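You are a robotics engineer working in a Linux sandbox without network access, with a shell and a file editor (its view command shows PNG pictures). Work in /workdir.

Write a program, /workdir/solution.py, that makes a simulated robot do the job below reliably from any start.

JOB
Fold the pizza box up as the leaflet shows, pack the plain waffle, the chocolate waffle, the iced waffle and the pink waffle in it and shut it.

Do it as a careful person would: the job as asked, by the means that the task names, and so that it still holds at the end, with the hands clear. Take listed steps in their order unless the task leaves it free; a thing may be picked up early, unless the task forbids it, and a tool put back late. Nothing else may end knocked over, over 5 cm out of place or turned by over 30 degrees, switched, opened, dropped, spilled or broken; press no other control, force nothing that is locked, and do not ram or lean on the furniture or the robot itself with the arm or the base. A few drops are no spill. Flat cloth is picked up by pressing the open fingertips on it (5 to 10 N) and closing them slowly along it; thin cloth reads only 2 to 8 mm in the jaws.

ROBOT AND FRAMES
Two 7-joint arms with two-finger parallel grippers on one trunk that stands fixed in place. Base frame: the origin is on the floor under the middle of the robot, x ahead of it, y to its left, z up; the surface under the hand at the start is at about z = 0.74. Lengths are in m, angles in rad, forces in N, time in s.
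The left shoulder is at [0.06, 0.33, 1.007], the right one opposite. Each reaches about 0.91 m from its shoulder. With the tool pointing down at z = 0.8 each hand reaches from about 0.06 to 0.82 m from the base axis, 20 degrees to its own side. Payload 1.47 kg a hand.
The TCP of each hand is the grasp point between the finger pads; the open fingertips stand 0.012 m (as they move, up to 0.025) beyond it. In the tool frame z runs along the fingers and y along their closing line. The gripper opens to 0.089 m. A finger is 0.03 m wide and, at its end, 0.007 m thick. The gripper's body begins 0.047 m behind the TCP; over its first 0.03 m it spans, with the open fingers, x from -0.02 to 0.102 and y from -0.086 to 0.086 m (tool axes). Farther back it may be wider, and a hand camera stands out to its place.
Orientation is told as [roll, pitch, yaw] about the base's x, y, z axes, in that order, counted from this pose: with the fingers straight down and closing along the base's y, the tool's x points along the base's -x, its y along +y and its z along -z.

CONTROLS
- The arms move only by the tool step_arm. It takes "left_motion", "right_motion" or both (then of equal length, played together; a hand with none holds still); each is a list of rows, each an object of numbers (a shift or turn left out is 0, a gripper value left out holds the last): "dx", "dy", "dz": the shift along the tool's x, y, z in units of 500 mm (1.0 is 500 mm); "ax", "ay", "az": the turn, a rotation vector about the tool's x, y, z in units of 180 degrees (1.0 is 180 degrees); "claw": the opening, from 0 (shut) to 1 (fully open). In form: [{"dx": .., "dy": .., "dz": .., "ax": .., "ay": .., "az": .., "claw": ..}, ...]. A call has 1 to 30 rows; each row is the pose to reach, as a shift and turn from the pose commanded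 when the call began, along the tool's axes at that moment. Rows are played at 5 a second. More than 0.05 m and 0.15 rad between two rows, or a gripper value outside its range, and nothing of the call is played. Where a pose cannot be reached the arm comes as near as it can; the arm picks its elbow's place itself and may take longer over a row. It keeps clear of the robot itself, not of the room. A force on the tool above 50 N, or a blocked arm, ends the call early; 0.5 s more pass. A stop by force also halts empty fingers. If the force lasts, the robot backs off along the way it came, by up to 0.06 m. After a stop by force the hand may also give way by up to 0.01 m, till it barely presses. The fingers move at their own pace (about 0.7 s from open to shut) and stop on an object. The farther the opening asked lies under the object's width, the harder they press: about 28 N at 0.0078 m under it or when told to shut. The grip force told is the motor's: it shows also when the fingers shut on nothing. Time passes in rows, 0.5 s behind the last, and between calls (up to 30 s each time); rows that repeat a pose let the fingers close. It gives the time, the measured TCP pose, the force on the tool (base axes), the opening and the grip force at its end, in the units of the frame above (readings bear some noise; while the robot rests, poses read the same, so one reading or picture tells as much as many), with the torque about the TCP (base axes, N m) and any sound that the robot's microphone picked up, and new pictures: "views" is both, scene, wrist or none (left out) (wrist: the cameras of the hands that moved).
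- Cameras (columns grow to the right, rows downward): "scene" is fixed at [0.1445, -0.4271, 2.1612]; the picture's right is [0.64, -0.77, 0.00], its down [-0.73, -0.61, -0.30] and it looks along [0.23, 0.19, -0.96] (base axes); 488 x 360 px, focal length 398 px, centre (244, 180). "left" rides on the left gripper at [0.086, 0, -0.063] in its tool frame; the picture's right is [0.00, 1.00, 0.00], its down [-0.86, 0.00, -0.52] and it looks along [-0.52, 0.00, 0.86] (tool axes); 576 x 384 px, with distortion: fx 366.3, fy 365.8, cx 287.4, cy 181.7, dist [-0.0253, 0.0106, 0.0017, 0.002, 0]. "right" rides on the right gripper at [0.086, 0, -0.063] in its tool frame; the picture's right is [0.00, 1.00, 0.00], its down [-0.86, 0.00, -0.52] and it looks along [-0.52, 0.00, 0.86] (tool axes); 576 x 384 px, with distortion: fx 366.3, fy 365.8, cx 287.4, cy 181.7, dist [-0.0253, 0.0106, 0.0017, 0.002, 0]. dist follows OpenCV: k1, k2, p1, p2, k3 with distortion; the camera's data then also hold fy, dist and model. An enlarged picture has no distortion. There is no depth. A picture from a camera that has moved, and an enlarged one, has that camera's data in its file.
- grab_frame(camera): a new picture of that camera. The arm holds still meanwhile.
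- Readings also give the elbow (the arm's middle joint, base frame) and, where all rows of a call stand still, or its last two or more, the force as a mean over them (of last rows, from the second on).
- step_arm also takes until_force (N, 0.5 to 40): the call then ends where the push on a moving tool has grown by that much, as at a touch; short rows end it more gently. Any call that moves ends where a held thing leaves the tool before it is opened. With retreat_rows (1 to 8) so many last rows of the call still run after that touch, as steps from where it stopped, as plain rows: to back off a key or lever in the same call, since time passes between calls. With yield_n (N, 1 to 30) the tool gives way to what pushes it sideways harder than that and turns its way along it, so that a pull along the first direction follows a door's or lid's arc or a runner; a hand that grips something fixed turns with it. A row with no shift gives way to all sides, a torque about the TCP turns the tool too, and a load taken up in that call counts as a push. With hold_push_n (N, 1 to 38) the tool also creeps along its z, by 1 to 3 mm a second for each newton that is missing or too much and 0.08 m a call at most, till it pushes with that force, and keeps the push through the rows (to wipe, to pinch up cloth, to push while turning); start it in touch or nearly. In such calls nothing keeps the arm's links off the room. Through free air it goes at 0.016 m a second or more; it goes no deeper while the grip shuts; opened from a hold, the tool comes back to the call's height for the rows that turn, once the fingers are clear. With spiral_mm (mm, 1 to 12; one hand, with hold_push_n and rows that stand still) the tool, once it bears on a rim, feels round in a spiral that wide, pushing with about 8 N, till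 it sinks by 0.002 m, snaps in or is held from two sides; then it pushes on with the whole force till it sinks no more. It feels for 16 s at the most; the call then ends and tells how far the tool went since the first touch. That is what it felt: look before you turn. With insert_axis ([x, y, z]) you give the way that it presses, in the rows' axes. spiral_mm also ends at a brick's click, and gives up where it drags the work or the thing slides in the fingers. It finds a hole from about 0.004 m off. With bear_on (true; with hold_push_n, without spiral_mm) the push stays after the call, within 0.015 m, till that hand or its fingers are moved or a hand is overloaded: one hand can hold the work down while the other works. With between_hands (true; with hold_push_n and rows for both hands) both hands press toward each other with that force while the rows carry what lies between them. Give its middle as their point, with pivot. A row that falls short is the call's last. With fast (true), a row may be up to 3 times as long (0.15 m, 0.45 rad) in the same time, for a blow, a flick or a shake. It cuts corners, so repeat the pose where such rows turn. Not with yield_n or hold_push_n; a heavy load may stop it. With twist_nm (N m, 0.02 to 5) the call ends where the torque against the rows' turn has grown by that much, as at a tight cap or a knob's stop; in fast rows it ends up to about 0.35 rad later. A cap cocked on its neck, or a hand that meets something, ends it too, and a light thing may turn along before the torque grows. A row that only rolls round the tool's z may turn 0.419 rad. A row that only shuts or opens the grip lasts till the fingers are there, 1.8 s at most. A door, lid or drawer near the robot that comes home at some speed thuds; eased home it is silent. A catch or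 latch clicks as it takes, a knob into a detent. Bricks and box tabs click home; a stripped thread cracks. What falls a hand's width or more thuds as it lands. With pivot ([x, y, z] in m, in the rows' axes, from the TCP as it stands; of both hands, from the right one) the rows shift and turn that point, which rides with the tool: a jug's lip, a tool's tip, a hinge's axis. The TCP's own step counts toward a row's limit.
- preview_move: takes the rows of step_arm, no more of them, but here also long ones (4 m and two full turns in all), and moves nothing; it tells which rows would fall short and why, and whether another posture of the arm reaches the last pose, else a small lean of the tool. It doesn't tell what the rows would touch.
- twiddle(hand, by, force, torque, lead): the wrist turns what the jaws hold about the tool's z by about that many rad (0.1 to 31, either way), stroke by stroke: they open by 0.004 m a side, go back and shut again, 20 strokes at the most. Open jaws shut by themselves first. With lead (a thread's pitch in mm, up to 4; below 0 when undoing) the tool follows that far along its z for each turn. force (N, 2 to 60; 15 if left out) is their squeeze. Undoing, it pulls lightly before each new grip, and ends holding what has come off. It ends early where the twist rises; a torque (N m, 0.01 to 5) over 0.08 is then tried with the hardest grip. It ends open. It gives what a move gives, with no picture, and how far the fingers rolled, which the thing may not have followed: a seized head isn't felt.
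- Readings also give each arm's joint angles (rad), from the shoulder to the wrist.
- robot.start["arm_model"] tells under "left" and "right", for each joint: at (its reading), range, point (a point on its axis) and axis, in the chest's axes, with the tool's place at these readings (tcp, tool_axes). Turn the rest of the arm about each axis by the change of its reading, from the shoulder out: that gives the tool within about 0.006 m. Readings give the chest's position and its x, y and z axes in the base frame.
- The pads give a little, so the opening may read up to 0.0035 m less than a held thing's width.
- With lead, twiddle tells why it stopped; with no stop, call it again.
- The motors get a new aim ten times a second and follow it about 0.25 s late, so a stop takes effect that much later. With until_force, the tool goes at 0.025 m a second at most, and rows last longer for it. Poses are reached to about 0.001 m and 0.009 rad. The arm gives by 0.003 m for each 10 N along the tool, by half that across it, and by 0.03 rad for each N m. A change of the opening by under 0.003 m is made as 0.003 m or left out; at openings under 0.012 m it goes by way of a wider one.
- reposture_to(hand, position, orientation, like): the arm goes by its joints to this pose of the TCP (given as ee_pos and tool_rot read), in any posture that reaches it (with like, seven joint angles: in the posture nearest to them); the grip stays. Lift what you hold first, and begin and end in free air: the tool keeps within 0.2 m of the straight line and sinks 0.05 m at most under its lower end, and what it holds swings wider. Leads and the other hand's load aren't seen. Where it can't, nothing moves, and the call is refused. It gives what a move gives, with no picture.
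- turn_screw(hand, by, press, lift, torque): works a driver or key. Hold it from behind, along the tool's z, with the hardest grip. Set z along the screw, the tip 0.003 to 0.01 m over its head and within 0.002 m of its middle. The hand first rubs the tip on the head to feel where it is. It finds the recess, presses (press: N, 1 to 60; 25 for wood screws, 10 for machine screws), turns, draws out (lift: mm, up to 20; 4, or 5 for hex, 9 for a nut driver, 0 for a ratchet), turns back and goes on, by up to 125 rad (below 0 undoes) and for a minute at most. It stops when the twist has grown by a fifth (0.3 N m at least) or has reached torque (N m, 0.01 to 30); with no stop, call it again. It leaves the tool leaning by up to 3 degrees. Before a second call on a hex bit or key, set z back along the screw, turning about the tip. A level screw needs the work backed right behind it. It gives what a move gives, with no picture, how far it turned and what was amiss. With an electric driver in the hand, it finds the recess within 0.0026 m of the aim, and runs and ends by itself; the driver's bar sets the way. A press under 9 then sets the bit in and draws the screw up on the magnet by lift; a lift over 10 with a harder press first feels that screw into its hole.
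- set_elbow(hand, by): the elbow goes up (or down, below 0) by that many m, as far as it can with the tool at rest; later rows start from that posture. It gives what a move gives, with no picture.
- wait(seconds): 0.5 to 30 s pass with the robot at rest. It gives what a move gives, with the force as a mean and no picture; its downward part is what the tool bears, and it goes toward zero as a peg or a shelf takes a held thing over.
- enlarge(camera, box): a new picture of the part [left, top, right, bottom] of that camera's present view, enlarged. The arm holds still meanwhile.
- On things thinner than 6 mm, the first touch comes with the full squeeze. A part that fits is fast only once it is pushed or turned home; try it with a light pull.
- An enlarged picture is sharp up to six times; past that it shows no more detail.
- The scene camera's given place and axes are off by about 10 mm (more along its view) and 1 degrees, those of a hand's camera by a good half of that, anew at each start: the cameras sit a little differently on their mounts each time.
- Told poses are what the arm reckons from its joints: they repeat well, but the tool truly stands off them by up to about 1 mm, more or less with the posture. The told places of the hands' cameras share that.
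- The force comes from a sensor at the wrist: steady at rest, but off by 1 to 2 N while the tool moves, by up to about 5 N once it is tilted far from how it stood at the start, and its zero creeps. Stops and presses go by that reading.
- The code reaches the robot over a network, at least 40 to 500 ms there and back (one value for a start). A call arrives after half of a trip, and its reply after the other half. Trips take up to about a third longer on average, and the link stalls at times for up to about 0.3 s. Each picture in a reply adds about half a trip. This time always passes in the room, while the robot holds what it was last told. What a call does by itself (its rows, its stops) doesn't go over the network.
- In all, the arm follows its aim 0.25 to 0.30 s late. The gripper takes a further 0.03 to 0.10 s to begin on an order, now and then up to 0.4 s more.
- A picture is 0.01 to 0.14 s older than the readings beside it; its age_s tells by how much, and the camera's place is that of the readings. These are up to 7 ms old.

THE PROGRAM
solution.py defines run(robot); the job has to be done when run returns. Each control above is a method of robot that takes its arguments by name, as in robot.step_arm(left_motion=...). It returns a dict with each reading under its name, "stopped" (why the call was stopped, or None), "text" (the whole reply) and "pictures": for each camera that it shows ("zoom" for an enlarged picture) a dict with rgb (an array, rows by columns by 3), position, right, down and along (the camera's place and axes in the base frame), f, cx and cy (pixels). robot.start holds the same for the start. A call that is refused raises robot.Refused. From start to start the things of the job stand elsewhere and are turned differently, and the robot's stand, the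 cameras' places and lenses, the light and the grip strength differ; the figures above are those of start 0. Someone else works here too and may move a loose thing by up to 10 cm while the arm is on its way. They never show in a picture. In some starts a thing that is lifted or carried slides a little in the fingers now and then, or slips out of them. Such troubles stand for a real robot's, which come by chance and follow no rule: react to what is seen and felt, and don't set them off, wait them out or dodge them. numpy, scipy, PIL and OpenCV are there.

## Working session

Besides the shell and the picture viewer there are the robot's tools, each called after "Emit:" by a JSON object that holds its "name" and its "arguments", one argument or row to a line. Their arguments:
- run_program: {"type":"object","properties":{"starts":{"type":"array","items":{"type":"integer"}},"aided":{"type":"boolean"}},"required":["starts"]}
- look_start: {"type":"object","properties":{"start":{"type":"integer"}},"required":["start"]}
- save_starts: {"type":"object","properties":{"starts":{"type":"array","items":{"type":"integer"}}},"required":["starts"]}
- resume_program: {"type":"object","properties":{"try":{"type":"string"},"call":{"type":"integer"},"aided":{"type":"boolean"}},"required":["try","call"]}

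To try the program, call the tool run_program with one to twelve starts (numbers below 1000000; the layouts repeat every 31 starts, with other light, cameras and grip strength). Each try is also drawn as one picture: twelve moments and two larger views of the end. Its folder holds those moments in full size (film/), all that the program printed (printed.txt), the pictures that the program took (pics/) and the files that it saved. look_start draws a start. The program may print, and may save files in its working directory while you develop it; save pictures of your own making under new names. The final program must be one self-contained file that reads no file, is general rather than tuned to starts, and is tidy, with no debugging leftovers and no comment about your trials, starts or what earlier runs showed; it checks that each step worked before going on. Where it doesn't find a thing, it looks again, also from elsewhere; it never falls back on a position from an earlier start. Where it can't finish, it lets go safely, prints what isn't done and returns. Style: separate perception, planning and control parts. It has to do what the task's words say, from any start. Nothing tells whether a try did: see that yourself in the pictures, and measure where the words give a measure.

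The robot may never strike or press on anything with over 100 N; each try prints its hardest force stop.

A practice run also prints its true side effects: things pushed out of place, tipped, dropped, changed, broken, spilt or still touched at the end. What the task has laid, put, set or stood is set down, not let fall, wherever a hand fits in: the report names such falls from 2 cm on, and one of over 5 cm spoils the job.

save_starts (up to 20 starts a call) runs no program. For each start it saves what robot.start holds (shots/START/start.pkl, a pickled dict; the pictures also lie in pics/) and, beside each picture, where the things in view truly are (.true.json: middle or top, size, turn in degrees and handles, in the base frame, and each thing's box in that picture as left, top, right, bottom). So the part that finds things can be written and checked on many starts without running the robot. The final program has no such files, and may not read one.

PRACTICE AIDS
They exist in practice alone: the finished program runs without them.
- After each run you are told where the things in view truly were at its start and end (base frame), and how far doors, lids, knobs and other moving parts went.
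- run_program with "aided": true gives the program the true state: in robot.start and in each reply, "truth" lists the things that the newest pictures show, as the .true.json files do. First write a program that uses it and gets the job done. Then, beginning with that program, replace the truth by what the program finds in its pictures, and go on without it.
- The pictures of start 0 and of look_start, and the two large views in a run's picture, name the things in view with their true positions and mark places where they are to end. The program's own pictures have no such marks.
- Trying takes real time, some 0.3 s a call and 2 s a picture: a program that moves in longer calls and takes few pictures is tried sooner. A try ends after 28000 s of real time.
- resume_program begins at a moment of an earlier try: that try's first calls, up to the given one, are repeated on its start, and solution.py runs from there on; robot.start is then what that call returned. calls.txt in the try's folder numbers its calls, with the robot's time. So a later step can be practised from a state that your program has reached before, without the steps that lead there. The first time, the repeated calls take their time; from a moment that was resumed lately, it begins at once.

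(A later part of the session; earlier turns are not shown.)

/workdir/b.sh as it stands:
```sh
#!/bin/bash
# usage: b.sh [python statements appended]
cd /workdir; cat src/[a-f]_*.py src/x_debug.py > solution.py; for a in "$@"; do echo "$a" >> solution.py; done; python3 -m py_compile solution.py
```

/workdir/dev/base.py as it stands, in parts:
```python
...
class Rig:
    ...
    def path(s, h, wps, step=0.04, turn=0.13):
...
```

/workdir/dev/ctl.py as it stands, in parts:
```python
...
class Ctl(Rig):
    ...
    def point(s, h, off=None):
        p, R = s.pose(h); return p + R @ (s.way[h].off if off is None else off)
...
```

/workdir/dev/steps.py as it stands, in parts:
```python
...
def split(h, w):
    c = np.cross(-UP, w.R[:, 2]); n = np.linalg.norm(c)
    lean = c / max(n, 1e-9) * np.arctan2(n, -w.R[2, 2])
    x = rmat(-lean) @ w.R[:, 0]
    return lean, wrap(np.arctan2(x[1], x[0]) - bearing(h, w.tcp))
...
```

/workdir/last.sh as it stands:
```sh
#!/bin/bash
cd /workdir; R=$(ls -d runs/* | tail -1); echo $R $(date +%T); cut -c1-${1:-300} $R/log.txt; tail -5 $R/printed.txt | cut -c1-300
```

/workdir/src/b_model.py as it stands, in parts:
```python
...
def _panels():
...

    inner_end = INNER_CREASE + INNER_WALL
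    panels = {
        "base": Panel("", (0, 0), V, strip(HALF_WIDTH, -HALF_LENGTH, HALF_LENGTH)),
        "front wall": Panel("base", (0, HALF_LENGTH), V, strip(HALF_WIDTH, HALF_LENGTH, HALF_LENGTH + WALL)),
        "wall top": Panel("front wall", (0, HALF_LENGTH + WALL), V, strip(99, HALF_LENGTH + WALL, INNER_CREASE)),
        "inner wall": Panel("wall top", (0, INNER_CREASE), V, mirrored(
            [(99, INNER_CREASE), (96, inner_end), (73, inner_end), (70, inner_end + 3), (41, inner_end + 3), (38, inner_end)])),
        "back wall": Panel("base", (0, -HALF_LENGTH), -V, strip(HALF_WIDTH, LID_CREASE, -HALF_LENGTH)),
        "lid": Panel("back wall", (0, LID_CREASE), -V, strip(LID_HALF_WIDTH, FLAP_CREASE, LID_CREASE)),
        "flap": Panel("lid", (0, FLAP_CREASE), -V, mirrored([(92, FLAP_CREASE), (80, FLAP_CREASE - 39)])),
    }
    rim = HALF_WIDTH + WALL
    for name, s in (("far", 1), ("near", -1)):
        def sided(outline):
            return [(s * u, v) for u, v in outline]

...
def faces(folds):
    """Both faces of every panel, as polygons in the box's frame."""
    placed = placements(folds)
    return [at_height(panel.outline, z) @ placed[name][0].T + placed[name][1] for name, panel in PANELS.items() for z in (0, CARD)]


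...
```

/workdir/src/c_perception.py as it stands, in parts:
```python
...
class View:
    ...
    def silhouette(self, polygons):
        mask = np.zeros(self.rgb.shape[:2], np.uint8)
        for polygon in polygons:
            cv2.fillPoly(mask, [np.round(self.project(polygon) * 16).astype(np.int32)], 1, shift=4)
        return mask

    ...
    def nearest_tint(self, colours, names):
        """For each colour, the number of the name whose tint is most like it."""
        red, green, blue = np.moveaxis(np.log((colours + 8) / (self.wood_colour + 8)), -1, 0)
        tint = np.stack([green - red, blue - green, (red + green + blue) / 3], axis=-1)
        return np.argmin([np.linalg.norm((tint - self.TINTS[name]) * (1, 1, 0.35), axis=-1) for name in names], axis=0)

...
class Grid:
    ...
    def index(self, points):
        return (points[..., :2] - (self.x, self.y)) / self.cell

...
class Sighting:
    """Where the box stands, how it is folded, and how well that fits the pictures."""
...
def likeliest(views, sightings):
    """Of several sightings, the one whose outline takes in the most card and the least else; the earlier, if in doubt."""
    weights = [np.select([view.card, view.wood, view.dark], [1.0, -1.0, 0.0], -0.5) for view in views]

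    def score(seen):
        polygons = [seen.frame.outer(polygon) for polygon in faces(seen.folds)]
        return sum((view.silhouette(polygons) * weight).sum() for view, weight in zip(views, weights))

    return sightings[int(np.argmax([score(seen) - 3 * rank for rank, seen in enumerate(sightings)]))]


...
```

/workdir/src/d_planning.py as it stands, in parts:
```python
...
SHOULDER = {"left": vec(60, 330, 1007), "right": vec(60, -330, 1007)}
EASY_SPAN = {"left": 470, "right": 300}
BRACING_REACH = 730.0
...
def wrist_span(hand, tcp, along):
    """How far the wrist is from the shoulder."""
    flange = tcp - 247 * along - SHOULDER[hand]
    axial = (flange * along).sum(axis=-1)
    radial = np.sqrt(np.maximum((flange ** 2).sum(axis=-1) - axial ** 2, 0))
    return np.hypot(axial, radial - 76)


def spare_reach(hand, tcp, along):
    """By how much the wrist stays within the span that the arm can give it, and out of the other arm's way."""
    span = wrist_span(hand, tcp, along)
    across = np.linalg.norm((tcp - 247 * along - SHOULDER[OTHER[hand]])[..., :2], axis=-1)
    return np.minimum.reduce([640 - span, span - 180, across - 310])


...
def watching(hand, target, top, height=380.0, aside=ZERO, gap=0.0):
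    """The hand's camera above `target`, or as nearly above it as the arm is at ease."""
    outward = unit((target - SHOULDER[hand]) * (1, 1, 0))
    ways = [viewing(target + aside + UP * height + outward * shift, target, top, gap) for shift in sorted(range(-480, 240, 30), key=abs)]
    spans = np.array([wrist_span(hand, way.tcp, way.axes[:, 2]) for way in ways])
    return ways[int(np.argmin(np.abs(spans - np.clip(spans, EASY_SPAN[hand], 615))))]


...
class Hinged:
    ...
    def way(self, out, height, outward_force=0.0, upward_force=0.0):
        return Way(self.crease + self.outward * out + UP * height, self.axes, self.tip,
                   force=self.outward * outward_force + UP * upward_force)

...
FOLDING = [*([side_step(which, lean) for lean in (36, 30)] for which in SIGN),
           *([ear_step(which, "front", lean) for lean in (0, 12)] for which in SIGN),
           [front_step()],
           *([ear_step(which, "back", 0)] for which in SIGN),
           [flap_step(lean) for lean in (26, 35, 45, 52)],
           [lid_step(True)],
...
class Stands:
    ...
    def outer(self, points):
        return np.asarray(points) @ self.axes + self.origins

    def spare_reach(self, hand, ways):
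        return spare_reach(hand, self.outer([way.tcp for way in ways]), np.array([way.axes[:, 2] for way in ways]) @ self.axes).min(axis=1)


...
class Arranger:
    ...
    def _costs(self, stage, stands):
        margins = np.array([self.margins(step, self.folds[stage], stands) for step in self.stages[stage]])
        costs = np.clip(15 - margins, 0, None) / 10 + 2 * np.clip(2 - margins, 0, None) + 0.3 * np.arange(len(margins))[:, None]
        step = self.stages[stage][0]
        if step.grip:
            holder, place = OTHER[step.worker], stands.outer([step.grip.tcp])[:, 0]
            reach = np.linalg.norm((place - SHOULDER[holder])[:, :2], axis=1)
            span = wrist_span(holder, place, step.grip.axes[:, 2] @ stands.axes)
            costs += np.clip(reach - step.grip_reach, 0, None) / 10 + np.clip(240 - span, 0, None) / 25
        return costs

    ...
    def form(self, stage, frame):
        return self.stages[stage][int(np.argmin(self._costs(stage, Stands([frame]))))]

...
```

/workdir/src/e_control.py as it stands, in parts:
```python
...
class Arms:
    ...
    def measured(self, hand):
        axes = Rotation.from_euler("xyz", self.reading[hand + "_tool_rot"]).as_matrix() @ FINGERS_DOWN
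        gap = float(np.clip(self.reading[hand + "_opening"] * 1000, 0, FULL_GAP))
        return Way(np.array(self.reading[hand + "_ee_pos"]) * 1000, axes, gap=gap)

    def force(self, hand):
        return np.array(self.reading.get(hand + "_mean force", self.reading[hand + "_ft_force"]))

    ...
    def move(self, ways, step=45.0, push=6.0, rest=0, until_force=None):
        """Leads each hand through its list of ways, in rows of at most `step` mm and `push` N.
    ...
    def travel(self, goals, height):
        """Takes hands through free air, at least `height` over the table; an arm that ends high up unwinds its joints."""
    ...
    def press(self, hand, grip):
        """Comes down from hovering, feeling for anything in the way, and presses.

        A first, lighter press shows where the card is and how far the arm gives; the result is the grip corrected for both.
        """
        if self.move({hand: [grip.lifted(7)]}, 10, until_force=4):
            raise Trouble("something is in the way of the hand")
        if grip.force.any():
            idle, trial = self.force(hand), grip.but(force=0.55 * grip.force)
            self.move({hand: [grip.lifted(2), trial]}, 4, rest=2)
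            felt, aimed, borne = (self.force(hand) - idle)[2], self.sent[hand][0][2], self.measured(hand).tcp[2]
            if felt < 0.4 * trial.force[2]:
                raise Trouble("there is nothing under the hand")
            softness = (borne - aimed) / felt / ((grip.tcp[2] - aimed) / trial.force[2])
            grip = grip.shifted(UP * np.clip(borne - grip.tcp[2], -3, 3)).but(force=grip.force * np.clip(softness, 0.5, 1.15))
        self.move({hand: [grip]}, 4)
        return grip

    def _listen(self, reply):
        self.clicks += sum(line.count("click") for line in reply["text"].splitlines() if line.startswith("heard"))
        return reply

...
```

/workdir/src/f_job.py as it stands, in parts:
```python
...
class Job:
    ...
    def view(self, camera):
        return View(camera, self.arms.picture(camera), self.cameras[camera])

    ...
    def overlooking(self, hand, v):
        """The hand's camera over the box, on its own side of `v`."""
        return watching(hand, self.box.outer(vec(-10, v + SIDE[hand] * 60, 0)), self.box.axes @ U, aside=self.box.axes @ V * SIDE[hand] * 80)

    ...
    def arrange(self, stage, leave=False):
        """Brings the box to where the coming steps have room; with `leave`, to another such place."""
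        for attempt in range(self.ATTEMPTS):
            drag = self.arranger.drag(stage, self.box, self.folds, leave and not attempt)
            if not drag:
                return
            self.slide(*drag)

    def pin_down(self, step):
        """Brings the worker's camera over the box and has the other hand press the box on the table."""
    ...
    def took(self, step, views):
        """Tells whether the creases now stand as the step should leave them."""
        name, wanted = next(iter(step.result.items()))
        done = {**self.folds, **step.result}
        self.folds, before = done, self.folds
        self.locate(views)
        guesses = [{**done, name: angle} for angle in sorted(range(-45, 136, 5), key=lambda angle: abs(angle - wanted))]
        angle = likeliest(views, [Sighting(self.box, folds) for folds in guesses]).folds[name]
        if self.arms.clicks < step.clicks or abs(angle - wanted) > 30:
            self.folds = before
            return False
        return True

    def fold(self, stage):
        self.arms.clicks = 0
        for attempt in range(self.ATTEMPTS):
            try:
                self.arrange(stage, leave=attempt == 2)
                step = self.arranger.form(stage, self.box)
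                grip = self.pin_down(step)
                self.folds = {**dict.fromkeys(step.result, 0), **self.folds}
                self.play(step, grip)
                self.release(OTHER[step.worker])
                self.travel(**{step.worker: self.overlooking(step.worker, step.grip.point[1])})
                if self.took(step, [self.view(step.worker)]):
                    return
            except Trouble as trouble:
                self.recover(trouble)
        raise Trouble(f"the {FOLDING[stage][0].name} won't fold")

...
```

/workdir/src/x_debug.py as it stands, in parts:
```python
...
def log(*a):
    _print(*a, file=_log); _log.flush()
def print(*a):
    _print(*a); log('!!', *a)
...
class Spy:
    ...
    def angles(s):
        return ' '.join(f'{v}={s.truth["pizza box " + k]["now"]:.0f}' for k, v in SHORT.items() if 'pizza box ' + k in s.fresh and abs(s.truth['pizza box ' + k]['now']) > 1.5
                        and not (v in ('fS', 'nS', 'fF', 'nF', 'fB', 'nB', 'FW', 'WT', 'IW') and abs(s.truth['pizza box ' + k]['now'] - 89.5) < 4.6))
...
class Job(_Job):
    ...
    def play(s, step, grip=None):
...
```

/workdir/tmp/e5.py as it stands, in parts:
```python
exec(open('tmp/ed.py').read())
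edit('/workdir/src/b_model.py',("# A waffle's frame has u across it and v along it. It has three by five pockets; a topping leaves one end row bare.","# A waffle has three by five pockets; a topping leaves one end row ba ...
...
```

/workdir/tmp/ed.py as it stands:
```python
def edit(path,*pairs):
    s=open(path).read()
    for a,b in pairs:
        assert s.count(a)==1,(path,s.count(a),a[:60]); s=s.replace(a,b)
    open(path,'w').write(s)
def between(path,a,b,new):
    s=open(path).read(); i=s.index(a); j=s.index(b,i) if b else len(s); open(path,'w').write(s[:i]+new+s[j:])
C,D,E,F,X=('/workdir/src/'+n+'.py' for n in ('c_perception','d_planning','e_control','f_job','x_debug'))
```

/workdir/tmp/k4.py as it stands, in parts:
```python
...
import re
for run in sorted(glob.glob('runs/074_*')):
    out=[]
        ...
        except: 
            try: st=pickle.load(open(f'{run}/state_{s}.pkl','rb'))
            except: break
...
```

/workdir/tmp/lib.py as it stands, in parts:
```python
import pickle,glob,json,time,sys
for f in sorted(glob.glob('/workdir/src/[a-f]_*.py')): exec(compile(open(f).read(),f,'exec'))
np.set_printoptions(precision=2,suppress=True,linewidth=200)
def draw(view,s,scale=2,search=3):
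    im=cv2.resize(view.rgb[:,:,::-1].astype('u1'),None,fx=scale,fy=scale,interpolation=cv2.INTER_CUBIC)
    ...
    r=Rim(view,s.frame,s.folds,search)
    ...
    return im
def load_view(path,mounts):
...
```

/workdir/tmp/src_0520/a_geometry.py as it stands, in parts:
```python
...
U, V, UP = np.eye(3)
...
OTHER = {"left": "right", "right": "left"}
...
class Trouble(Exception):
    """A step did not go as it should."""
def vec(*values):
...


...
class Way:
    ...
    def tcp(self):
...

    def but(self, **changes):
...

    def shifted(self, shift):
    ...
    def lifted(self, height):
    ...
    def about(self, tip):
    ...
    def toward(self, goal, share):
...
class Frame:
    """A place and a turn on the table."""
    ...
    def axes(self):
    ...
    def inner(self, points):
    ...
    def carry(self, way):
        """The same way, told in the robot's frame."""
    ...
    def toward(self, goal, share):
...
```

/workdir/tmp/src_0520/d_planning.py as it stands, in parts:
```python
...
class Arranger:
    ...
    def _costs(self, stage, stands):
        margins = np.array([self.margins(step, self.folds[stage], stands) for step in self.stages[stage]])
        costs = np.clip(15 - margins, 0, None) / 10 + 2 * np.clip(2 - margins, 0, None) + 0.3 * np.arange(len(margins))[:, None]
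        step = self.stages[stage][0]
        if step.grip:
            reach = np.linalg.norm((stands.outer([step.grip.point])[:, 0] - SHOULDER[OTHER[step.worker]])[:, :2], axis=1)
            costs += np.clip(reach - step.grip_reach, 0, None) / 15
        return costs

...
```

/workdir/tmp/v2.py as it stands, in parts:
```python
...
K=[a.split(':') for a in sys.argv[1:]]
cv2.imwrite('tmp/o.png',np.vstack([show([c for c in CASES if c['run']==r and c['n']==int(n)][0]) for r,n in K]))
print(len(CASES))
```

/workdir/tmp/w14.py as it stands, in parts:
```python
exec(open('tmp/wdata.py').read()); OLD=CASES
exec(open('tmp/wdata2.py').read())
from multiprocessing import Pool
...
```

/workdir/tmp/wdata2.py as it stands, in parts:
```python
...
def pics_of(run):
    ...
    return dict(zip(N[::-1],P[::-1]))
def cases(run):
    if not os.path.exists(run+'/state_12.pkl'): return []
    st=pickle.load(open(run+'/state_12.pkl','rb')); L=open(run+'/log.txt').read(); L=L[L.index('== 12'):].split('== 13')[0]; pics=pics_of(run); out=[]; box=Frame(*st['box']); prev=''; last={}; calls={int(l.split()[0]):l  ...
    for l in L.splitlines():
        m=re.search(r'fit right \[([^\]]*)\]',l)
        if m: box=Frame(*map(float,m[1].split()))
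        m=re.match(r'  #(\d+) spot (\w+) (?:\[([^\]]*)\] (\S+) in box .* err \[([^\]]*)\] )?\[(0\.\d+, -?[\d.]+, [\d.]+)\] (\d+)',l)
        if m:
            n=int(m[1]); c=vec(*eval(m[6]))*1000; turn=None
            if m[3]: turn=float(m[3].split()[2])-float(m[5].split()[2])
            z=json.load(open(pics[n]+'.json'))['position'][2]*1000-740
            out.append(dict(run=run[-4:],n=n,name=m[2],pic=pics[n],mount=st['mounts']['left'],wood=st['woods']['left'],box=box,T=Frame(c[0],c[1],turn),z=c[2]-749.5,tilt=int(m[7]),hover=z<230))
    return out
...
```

```bash
cd /workdir && cat > tmp/k5.py <<'EOF'
exec(open('tmp/wdata2.py').read().split('def cases')[0])
run='runs/076_start1045'; st=pickle.load(open(run+'/state_11.pkl','rb')); P=pics_of(run)
L=open(run+'/log.txt').read(); L=L[L.index('== 11'):]
m=re.search(r'#(\d+) fit right \[([^\]]*)\].*\n  took',L); print(m[0]); n=int(m[1]); f=Frame(*map(float,m[2].split()))
v=load_view(P[n],st['mounts']); v.wood_colour=st['woods']['right']
W=np.select([v.card,v.wood,v.dark],[1.,-1.,0.],-.5)
for a in range(0,70,5): print(a,round((v.silhouette([f.outer(p) for p in faces({**st['folds'],'back wall':a})])*W).sum()),end='; ')
im=draw(v,Sighting(f,{**st['folds'],'back wall':28}),1); c=np.zeros_like(im); c[v.card]=(120,170,190); c[v.wood]=(60,60,140); c[v.dark]=(80,0,0)
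cv2.imwrite('tmp/o.png',np.hstack([im,c]))
EOF
python3 tmp/k5.py
```

```text
#278 fit right [470.2 -38.9  14.3] agr 0.65 err [ 1.2 -0.2  0.3]
  took
0 55934; 5 55476; 10 55024; 15 54720; 20 54756; 25 55066; 30 53963; 35 51735; 40 49060; 45 46137; 50 43292; 55 40486; 60 37868; 65 35405; 
```

View /workdir/tmp/o.png

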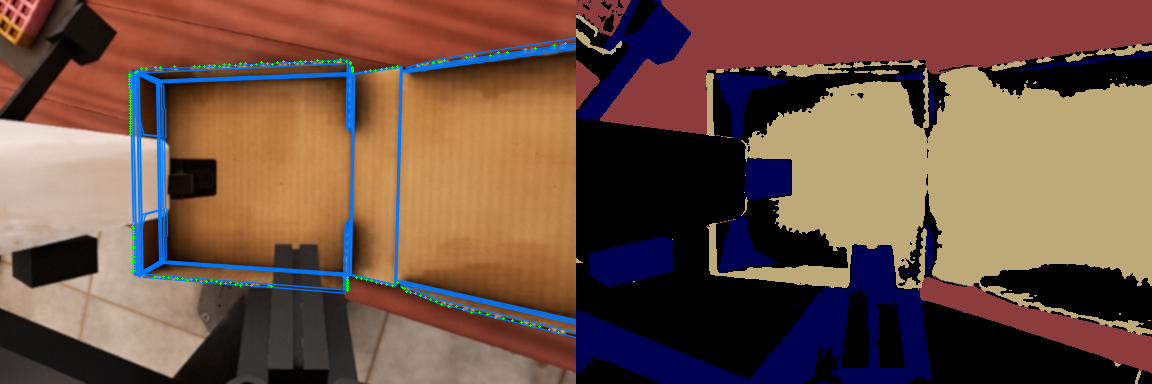

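```bash
cd /workdir && cat tmp/o1.txt | cut -c1-400; cat > tmp/k6.py <<'EOF'
exec(open('tmp/wdata2.py').read().split('def cases')[0])
from multiprocessing import Pool
cv2.setNumThreads(1)
def weights_old(v): return np.select([v.card,v.wood,v.dark],[1.,-1.,0.],-.5)
def weights_new(v):
    n=v.nearest_tint(cv2.GaussianBlur(v.rgb,(0,0),1),v.TINTS); w=dict(wood=-1,plain=1,chocolate=0,iced=-.5,pink=-.5,board=-.3,card=1,finger=0)
    return np.array([w[k] for k in v.TINTS])[n]*~v.dark
def one(run):
    out=[]; P=pics_of(run); L=open(run+'/log.txt').read()
    for s in range(12):
        if not os.path.exists(f'{run}/state_{s}.pkl'): break
        st=pickle.load(open(f'{run}/state_{s}.pkl','rb')); T=L[L.index(f'== {s} '):].split(f'== {s+1} ')[0]; step=FOLDING[s][0]; name,wanted=next(iter(step.result.items()))
        pre=re.search(r'#(\d+) fit (\w+) \[([^\]]*)\].*\n  play',T); post=list(re.finditer(r'#(\d+) fit (\w+) \[([^\]]*)\].*\n  took',T))
        for kind,m in (('pre',pre),('post',post[-1] if post else None)):
            if not m: continue
            v=load_view(P[int(m[1])],st['mounts']); f=Frame(*map(float,m[3].split()))
            if 'woods' in st and v.wood.mean()<.15: v.wood_colour=st['woods'][m[2]]
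            A=sorted(range(-45 if 'ear' in name else 0,136,5),key=lambda a:abs(a-wanted)); S=[v.silhouette([f.outer(p) for p in faces({**st['folds'],**step.result,name:a})]) for a in A]
            out.append((s,kind,run[-4:],*[A[int(np.argmax([(x*W).sum()-3*k for k,x in enumerate(S)]))] for W in (weights_old(v),weights_new(v))]))
    return out
R=sum(Pool(2).map(one,sorted(glob.glob('runs/076_*')+glob.glob('runs/074_*'))),[])
for s in range(12):
    for kind in ('pre','post'):
        G=[r for r in R if r[:2]==(s,kind)]; print(s,kind,'old',sorted(set(r[3] for r in G)),'new',sorted(r[4] for r in G))
EOF
python3 tmp/k6.py
```

```text
0 pre old [10, 15, 20] new [10, 10, 15, 15, 15, 15, 15, 15, 15, 15, 20, 20, 20, 20, 20, 20, 20, 25]
0 post old [85, 90] new [85, 85, 85, 85, 85, 85, 85, 85, 85, 90, 90, 90, 90, 90, 90, 90, 90, 90]
1 pre old [5, 10, 15, 20, 25, 35, 40, 45] new [5, 5, 5, 5, 5, 5, 5, 10, 10, 10, 10, 10, 10, 15, 20, 30, 40, 45]
1 post old [85, 90, 95] new [85, 85, 85, 85, 85, 90, 90, 90, 90, 90, 90, 90, 90, 90, 90, 90, 90, 95]
2 pre old [-40] new [-45, -40, -40, -40, -40, -40, -40, -40, -40, -40, -40, -40, -40, -40, -40, -40, -40, 90]
2 post old [85, 90] new [85, 90, 90, 90, 90, 90, 90, 90, 90, 90, 90, 90, 90, 90, 90, 90, 90]
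3 pre old [-40, 90, 95] new [-45, -40, -40, -40, -40, -40, -40, -40, -40, -40, 90, 90, 90, 90, 90, 90]
3 post old [85, 90] new [85, 85, 85, 90, 90, 90, 90, 90, 90, 90, 90, 90, 90, 90, 90, 90]
4 pre old [5, 10, 15] new [5, 5, 5, 5, 5, 10, 10, 10, 10, 10, 10, 10, 10, 15, 15, 15]
4 post old [90] new [90, 90, 90, 90, 90, 90, 90, 90, 90, 90, 90, 90, 90, 90, 90]
5 pre old [-40, 90] new [-40, -40, -40, -40, -40, -40, -40, -40, -40, -40, -40, -40, -40, -40, -40]
5 post old [85, 90] new [85, 90, 90, 90, 90, 90, 90, 90, 90, 90, 90, 90, 90, 90, 90]
6 pre old [-45, -40, 90] new [-45, -40, -40, -40, -40, -40, -40, -40, -40, -40, -40, -40, -40, -40, -40]
6 post old [85, 90] new [90, 90, 90, 90, 90, 90, 90, 90, 90, 90, 90, 90, 90, 90, 90]
7 pre old [0, 5, 10, 15] new [5, 5, 5, 5, 5, 10, 10, 10, 10, 10, 10, 10, 15, 15, 15]
7 post old [35, 40] new [35, 35, 35, 35, 35, 35, 35, 35, 35, 35, 35, 35, 35, 35, 35]
8 pre old [45] new [45, 45, 45, 45, 45, 45, 45, 45, 45, 45, 45, 45, 45, 45, 45]
8 post old [45] new [45, 45, 45, 45, 45, 45, 45, 45, 45, 45, 45, 45, 45, 45, 45]
9 pre old [-15, -10, -5, 0, 5] new [-10, -10, -10, -10, -5, -5, -5, -5, -5, -5, -5, -5, -5, -5, 65]
9 post old [95, 100] new [95, 95, 95, 95, 95, 100, 100, 100, 100, 100, 100, 100, 100, 100]
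10 pre old [0, 5, 35, 40, 45, 50, 55] new [0, 0, 20, 35, 40, 45, 45, 45, 50, 50, 50, 55, 55]
10 post old [100, 105, 125, 135] new [90, 100, 100, 100, 100, 100, 100, 100, 100, 100, 100, 100, 135]
11 pre old [0, 5] new [0, 0, 0, 0, 0, 0, 0, 0, 5, 5, 5, 5, 5]
11 post old [0, 15, 25, 30] new [25, 25, 25, 25, 25, 30, 30, 30, 30, 30, 30, 30, 30]
```

```bash
cd /workdir && python3 - <<'EOF'
exec(open('tmp/ed.py').read())
edit(C,('''    weights = [np.select([view.card, view.wood, view.dark], [1.0, -1.0, 0.0], -0.5) for view in views]
''','''    worth = {"card": 1.0, "plain": 1.0, "chocolate": 0.0, "finger": 0.0, "board": -0.3, "iced": -0.5, "pink": -0.5, "wood": -1.0}
    weights = [vec(*worth.values())[view.nearest_tint(cv2.GaussianBlur(view.rgb, (0, 0), 1), worth)] * ~view.dark for view in views]
'''))
edit(F,('''sorted(range(-45, 136, 5), key''','''sorted(range(-45 if "ear" in name else 0, 136, 5), key'''),
 ("or abs(angle - wanted) > 30:","or angle < 0.6 * wanted:"),
 ('''                self.travel(**{step.worker: self.overlooking(step.worker, step.grip.point[1])})
                if self.took''','''                self.travel(**{step.worker: self.overlooking(step.worker, -200 if "back wall" in step.result else step.grip.point[1])})
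                if self.took'''))
between(E,"        A first, lighter press","    def _listen",'''        The result is the grip, corrected for where the card was met and for how far the arm really gives.
        """
        if self.move({hand: [grip.lifted(7)]}, 10, until_force=4):
            raise Trouble("something is in the way of the hand")
        idle, wanted = self.force(hand), grip.force[2]
        self.move({hand: [grip.lifted(2), grip.but(force=0.55 * grip.force)]}, 4, rest=2)
        if not wanted:
            return grip
        grip = grip.shifted(UP * np.clip(self.measured(hand).tcp[2] - grip.tcp[2], -3, 3))
        for share in (0.55, 1.0):
            felt = (self.force(hand) - idle)[2]
            if felt < 0.2 * wanted:
                raise Trouble("there is nothing under the hand")
            grip = grip.but(force=UP * np.clip(grip.force[2] * share * wanted / felt, 0.45 * wanted, 1.15 * wanted))
            self.move({hand: [grip]}, 4, rest=2)
        return grip

''')
EOF
cat tmp/o1.txt | cut -c1-300; grep -E "^(49|50|51) " runs/076_start1050/joints.txt | cut -d'|' -f1,3; grep -E "^(128|129|130) " runs/076_start1045/joints.txt;  grep -E "^(110|111) " runs/076_start1026/joints.txt; grep -E "^(252|253) " runs/076_start1049/joints.txt
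```

```text
49 step_arm 95 | [320, -237, 835] [-0.3, -0.6, 0.8, 2.9, 0.6, 0.8, -0.2] gap 0.0 sq 20.3 F [0, 0, 0]
50 step_arm 96 | [320, -238, 770] [-0.5, -0.3, 0.9, 2.9, 0.6, 0.4, -0.2] gap 0.0 sq 20.1 F [0, -1, 0]
51 step_arm 98 | [324, -238, 765] [-0.5, -0.2, 1.0, 2.9, 0.5, 0.4, -0.2] gap 0.0 sq 20.2 F [0, 0, 0]
128 step_arm 291 | [450, 40, 815] [0.4, 0.2, 0.2, 2.3, 0.3, 0.4, -1.0] gap 0.0 sq 22.4 F [0, -1, 10] | [488, -118, 764] [-0.6, 0.6, 0.9, 2.2, 0.3, 0.5, -0.3] gap 0.0 sq 22.6 F [-1, 0, 31]
129 step_arm 296 | [455, 23, 769] [0.6, 0.5, 0.0, 2.0, -0.1, 0.7, -0.6] gap 0.0 sq 22.1 F [-1, -2, 3] | [488, -118, 764] [-0.6, 0.6, 0.9, 2.2, 0.3, 0.5, -0.3] gap 0.0 sq 22.3 F [-1, 3, 30]
130 step_arm 299 | [451, 41, 769] [0.6, 0.4, 0.0, 2.1, -0.1, 0.7, -0.6] gap 0.0 sq 22.8 F [0, 0, 0] | [489, -118, 765] [-0.6, 0.6, 0.9, 2.2, 0.3, 0.5, -0.3] gap 0.0 sq 22.7 F [-1, -2, 4]
111 step_arm 236 | [436, -213, 1024] [-1.4, -0.8, 2.1, 1.2, 0.2, 1.2, 1.6] gap 0.0 sq 21.9 F [0, 0, 0] | [548, -302, 836] [-0.1, 0.5, 0.0, 1.8, 0.4, 1.2, -0.9] gap 0.0 sq 22.7 F [0, 0, 0]
252 step_arm 548 | [472, -325, 764] [0.7, 1.1, 0.3, 1.2, 0.3, 0.5, 0.4] gap 0.0 sq 22.8 F [0, -1, 26] | [333, -350, 770] [0.2, -0.2, -0.3, 3.0, -0.2, 0.4, 0.2] gap 0.0 sq 22.9 F [0, -1, 0]
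253 step_arm 552 | [472, -325, 765] [0.7, 1.1, 0.3, 1.2, 0.3, 0.5, 0.4] gap 0.0 sq 22.3 F [0, 0, 1] | [339, -351, 764] [0.2, -0.1, -0.3, 2.9, -0.1, 0.3, 0.1] gap 0.0 sq 21.9 F [-1, -1, 1]
```

```bash
cd /workdir && python3 - <<'EOF'
exec(open('tmp/ed.py').read())
edit(D,('''def spare_reach(hand, tcp, along):
    """By how much the wrist stays within the span that the arm can give it, and out of the other arm's way."""
    span = wrist_span(hand, tcp, along)
    across = np.linalg.norm((tcp - 247 * along - SHOULDER[OTHER[hand]])[..., :2], axis=-1)
    return np.minimum.reduce([640 - span, span - 180, across - 310])
''','''def spare_reach(hand, tcp, along, least=215.0):
    """By how much the wrist stays within the span that the arm can give it, and out of the other arm's way."""
    span = wrist_span(hand, tcp, along)
    across = np.linalg.norm((tcp - 247 * along - SHOULDER[OTHER[hand]])[..., :2], axis=-1)
    return np.minimum.reduce([640 - span, span - least, across - 310])
'''),
('''    spans = np.array([wrist_span(hand, way.tcp, way.axes[:, 2]) for way in ways])
    return ways[int(np.argmin(np.abs(spans - np.clip(spans, EASY_SPAN[hand], 615))))]
''','''    return max(ways, key=lambda way: min(spare_reach(hand, way.tcp, way.axes[:, 2], EASY_SPAN[hand]), 25))
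'''),
('EASY_SPAN = {"left": 470, "right": 300}','EASY_SPAN = {"left": 445, "right": 275}'),
('''            holder, place = OTHER[step.worker], stands.outer([step.grip.tcp])[:, 0]
            reach = np.linalg.norm((place - SHOULDER[holder])[:, :2], axis=1)
            span = wrist_span(holder, place, step.grip.axes[:, 2] @ stands.axes)
            costs += np.clip(reach - step.grip_reach, 0, None) / 10 + np.clip(240 - span, 0, None) / 25
''','''            reach = np.linalg.norm((stands.outer([step.grip.point])[:, 0] - SHOULDER[OTHER[step.worker]])[:, :2], axis=1)
            costs += np.clip(reach - step.grip_reach, 0, None) / 10
'''))
EOF
grep "^== 4" runs/076_start1045/log.txt; cat > tmp/t_tab.py <<'EOF'
def TEST(job):
    job.arrange(4); step=job.arranger.form(4,job.box); grip=job.pin_down(step)
    job.play(replace(step,strokes=step.strokes[:9]),grip)
    a=job.arms; B=job.box.axes.T; prev=step.strokes[8].ways['left'][-1]
    for w in step.strokes[9].ways['left']:
        for sh in (1/3,2/3,1):
            x=job.box.carry(prev.toward(w,sh)); a.move({'left':[x],'right':[grip.but(force=grip.force-job.BRACE*x.force*(1,1,0))]},2,push=3,rest=1); SPY.grab_frame(camera='scene')
            log('  v',job.box.inner(x.point)[1].round(1),'cmd',B@x.force,'L',B@a.force('left'),job.box.inner(a.measured('left').about(x.tip).point),'R',B@a.force('right'),job.box.inner(a.measured('right').about(grip.tip).point),SPY.truth['pizza box']['centre'],SPY.truth['pizza box'].get('tilt'),SPY.angles()[-14:])
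        prev=w; SPY.enlarge(camera='scene',box=[150,60,390,240])
EOF
./b.sh "RESUME='/workdir/runs/076_start1045/state_4.pkl'" "$(cat tmp/t_tab.py)"; cat tmp/o1.txt | cut -c1-300
```

```text
== 4 call 113 t=249 nF=85 fB=-40 nB=-40
```

Emit:
{"name": "resume_program", "arguments": {
  "try": "076_start1045",
  "call": 113,
  "aided": true
}}

```text
start 1045: the program ran to its end; ended at 262 s after 7 calls; force stops 0; side effects: picnic is still touched; picture: runs/077_start1045/film.png
truly, at the start (base frame, m): pizza box middle [0.625, -0.095, 0.741], turned 175.0 degrees; plain waffle middle [0.737, 0.297, 0.757], turned 69.0 degrees; pizza box inside top [0.624, -0.096, 0.743], turned 175.0 degrees; chocolate waffle middle [0.702, 0.217, 0.757], turned 64.0 degrees; iced waffle middle [0.623, 0.347, 0.757], turned 62.0 degrees; pink waffle middle [0.587, 0.267, 0.757], turned 68.0 degrees; pizza box right side middle [0.499, -0.085, 0.741], turned to 0.0 degrees (shut 90.0, open 0.0); pizza box right back ear middle [0.489, -0.214, 0.741], turned to 0.0 degrees (shut 90.0, open 0.0); pizza box right front ear middle [0.51, 0.047, 0.741], turned to -0.0 degrees (shut 90.0, open 0.0); pizza box back wall middle [0.614, -0.225, 0.741], turned to -0.0 degrees (shut 90.0, open 0.0); pizza box right lid wing middle [0.488, -0.344, 0.741], turned to 0.0 degrees (shut 90.0, open 0.0); pizza box front wall middle [0.635, 0.036, 0.741], turned to -0.0 degrees (shut 90.0, open 0.0); pizza box lid middle [0.604, -0.35, 0.741], turned to 0.0 degrees (shut 90.0, open 0.0); pizza box wall top middle [0.637, 0.063, 0.741], turned to 0.0 degrees (shut 90.0, open 0.0); pizza box inner wall middle [0.64, 0.09, 0.741], turned to 0.0 degrees (shut 90.0, open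 0.0); pizza box left side middle [0.75, -0.105, 0.741], turned to 0.0 degrees (shut 90.0, open 0.0)
truly, at the end (base frame, m): pizza box middle [0.468, -0.04, 0.741], turned -166.0 degrees; plain waffle middle [0.737, 0.297, 0.757], turned 69.0 degrees; pizza box inside top [0.469, -0.042, 0.743], turned -166.0 degrees; chocolate waffle middle [0.702, 0.217, 0.757], turned 64.0 degrees; iced waffle middle [0.623, 0.347, 0.757], turned 62.0 degrees; pink waffle middle [0.587, 0.267, 0.757], turned 68.0 degrees; pizza box back wall middle [0.5, -0.167, 0.741], turned to 0.0 degrees (shut 90.0, open 0.0); pizza box left back ear middle [0.614, -0.132, 0.765], turned to -39.5 degrees (shut 90.0, open 0.0); pizza box right back ear middle [0.382, -0.189, 0.765], turned to -39.4 degrees (shut 90.0, open 0.0); pizza box left side middle [0.568, -0.016, 0.766], turned to 88.1 degrees (shut 90.0, open 0.0); pizza box right side middle [0.369, -0.064, 0.766], turned to 87.9 degrees (shut 90.0, open 0.0); pizza box lid middle [0.53, -0.289, 0.741], turned to -0.0 degrees (shut 90.0, open 0.0); pizza box left front ear middle [0.514, 0.079, 0.766], turned to 87.9 degrees (shut 90.0, open 0.0); pizza box right front ear middle [0.372, 0.044, 0.767], turned to 87.6 degrees (shut 90.0, open 0.0); pizza box front wall middle [0.437, 0.087, 0.742], turned to 0.0 degrees (shut 90.0, open 0.0); pizza box left lid wing middle [0.643, -0.264, 0.742], turned to 0.1 degrees (shut 90.0, open 0.0)
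truly, parts that move: pizza box right side turns from 90 (shut) to 0 (open) degrees: 0 at the start, 0 to 161.7 on the way, 87.9 at the end; pizza box right back ear turns from 90 (shut) to 0 (open) degrees: 0 at the start, -78.9 to 0 on the way, -39.4 at the end; pizza box right front ear turns from 90 (shut) to 0 (open) degrees: -0 at the start, -78.9 to 163.6 on the way, 87.6 at the end; pizza box back wall turns from 90 (shut) to 0 (open) degrees: -0 at the start, -0 to -0 on the way, 0 at the end; pizza box right lid wing turns from 90 (shut) to 0 (open) degrees: 0 at the start, 0 to 0 on the way, 0 at the end; pizza box front wall turns from 90 (shut) to 0 (open) degrees: -0 at the start, -0 to -0 on the way, 0 at the end; pizza box lid turns from 90 (shut) to 0 (open) degrees: 0 at the start, 0 to 0 on the way, -0 at the end; pizza box wall top turns from 90 (shut) to 0 (open) degrees: 0 at the start, 0 to 0 on the way, 0 at the end
```

```bash
cd /workdir && ./last.sh 220 | tail -22; cat tmp/o1.txt | cut -c1-300; ps aux | grep w14 | head -3
```

```text
runs/077_start1045 06:00:50
  #115 fit left [469.3 -40.3  13.7] agr 0.62 err [ 1.2 -0.6 -0.3]
  #119 press right 31 -> 29.4 dz -0.5 [-2.9 -0.6 31.8]
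  #120 fit left [469.3 -40.3  13.7] agr 0.65 err [ 1.2 -0.6 -0.3]
Traceback (most recent call last):
  File "solution.py", line 1881, in run
    if TEST: return TEST(job)
                    ~~~~^^^^^
  File "solution.py", line 1892, in TEST
    job.play(replace(step,strokes=step.strokes[:9]),grip)
    ~~~~~~~~^^^^^^^^^^^^^^^^^^^^^^^^^^^^^^^^^^^^^^^^^^^^^
  File "solution.py", line 1852, in play
    log('  play', step.name, 'form', [x.strokes[-2] is step.strokes[-2] for x in stage].index(True), 'margin', s.arranger.margins(step, s.folds, Stands([s.box])))
                                     ~~~~~~~~~~~~~~~~~~~~~~~~~~~~~~~~~~~~~~~~~~~~~~~~~~~~~~~~^^^^^^
ValueError: True is not in list

end 261.3 fB=-40 nB=-39
217.5245680809021
find 0 260 scores min [0.95 1.   0.52] p5 [1.   1.   0.81] err max [3.87 1.   6.5 ] med [1.15 0.   0.5 ]
find 1 92 scores min [1.   1.   0.39] p5 [1.   1.   0.79] err max [4.35 3.   0.5 ] med [1.24 0.   0.5 ]
   ('229', 96, 'iced') 0.5 [1.   1.   0.89] [29.  0.  0.]
   ('296', 79, 'iced') 1.0 [1.   1.   0.86] [30.  1.  0.]
   ('296', 98, 'iced') 1.0 [1.   1.   0.84] [30.  1.  0.]
   ('330', 79, 'iced') 1.0 [1.   1.   0.87] [29.  1.  0.]
   ('362', 80, 'iced') 1.0 [1.   1.   0.86] [30.  0.  0.]
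   ('362', 96, 'iced') 1.0 [1.   1.   0.82] [30.  0.  0.]
   ('362', 117, 'iced') 1.0 [1.   1.   0.84] [29.  0.  0.]
   ('495', 34, 'chocolate') 1.0 [0.69 1.   0.81] None
   ('t9', 404, 'iced') 1.0 [1.   0.   0.84] None
   ('t9', 424, 'iced') 1.0 [1.   1.   0.86] [29.  0.  0.]
   ('t9', 439, 'pink') 1.0 [1.   1.   0.78] [ 6.  0. 10.]
   ('1030', 389, 'pink') 0 [1. 1. 1.] [4. 1. 6.]
  absent 47 [[1.0, 1.0, 0.28], [0.82, 1.0, 0.23]]
hover 0 145 scores min [1.   1.   0.85] p5 [1.   1.   0.93] err max [4.76 2.   1.5 ] med [1.32 0.   0.5 ]
hover 1 30 scores min [1.   1.   0.88] p5 [1.   1.   0.91] err max [3.76 2.   0.5 ] med [1.63 0.   0.5 ]
  absent 2 []
agent     6314  0.0  0.0   4320  2648 ?        S    06:00   0:00 grep w14
```

```bash
cd /workdir; ls; ls src tmp | head -150; wc -l src/*.py; cat b.sh mk.sh last.sh
```

```text
__pycache__
b.sh
dev
last.sh
mk.sh
pics
runs
shots
solution.py
src
start0
tmp
src:
a_geometry.py
b_model.py
c_perception.py
d_planning.py
e_control.py
f_job.py
t_survey.py
x_debug.py

tmp:
a.png
b.png
bias.py
col.py
col2.py
col3.py
e1.py
e2.py
e3.py
e4.py
e5.py
ed.py
f1.py
f2.py
fitc.py
geo.py
hand.py
k1.py
k2.py
k3.py
k4.py
k5.py
k6.py
lay.py
layouts.pkl
lib.py
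line.py
m0.png
m1.png
m2.png
mont.py
o.png
o1.txt
o2.py
o2.txt
ortho.py
p_a.txt
p_b.txt
plan1.py
plan2.py
pr.py
r1.py
r2.py
res.py
res2.py
src_0305
src_0430
src_0520
t1.py
t_block.py
t_data.py
t_pad.py
t_tab.py
tile.py
tints.pkl
v1.py
v2.py
w1.py
w10.py
w11.py
w12.py
w13.py
w14.py
w15.py
w16.py
w2.py
w3.py
w4.py
w5.py
w6.py
w7.py
w8.py
w9.pkl
w9.py
wdata.py
wdata2.py
  153 src/a_geometry.py
  100 src/b_model.py
  401 src/c_perception.py
  562 src/d_planning.py
  221 src/e_control.py
  348 src/f_job.py
   29 src/t_survey.py
  103 src/x_debug.py
 1917 total
#!/bin/bash
# usage: b.sh [python statements appended]
cd /workdir; cat src/[a-f]_*.py src/x_debug.py > solution.py; for a in "$@"; do echo "$a" >> solution.py; done; python3 -m py_compile solution.py
#!/bin/bash
cd /workdir; cat "$@" > solution.py; python3 -m py_compile solution.py
#!/bin/bash
cd /workdir; R=$(ls -d runs/* | tail -1); echo $R $(date +%T); cut -c1-${1:-300} $R/log.txt; tail -5 $R/printed.txt | cut -c1-300
```

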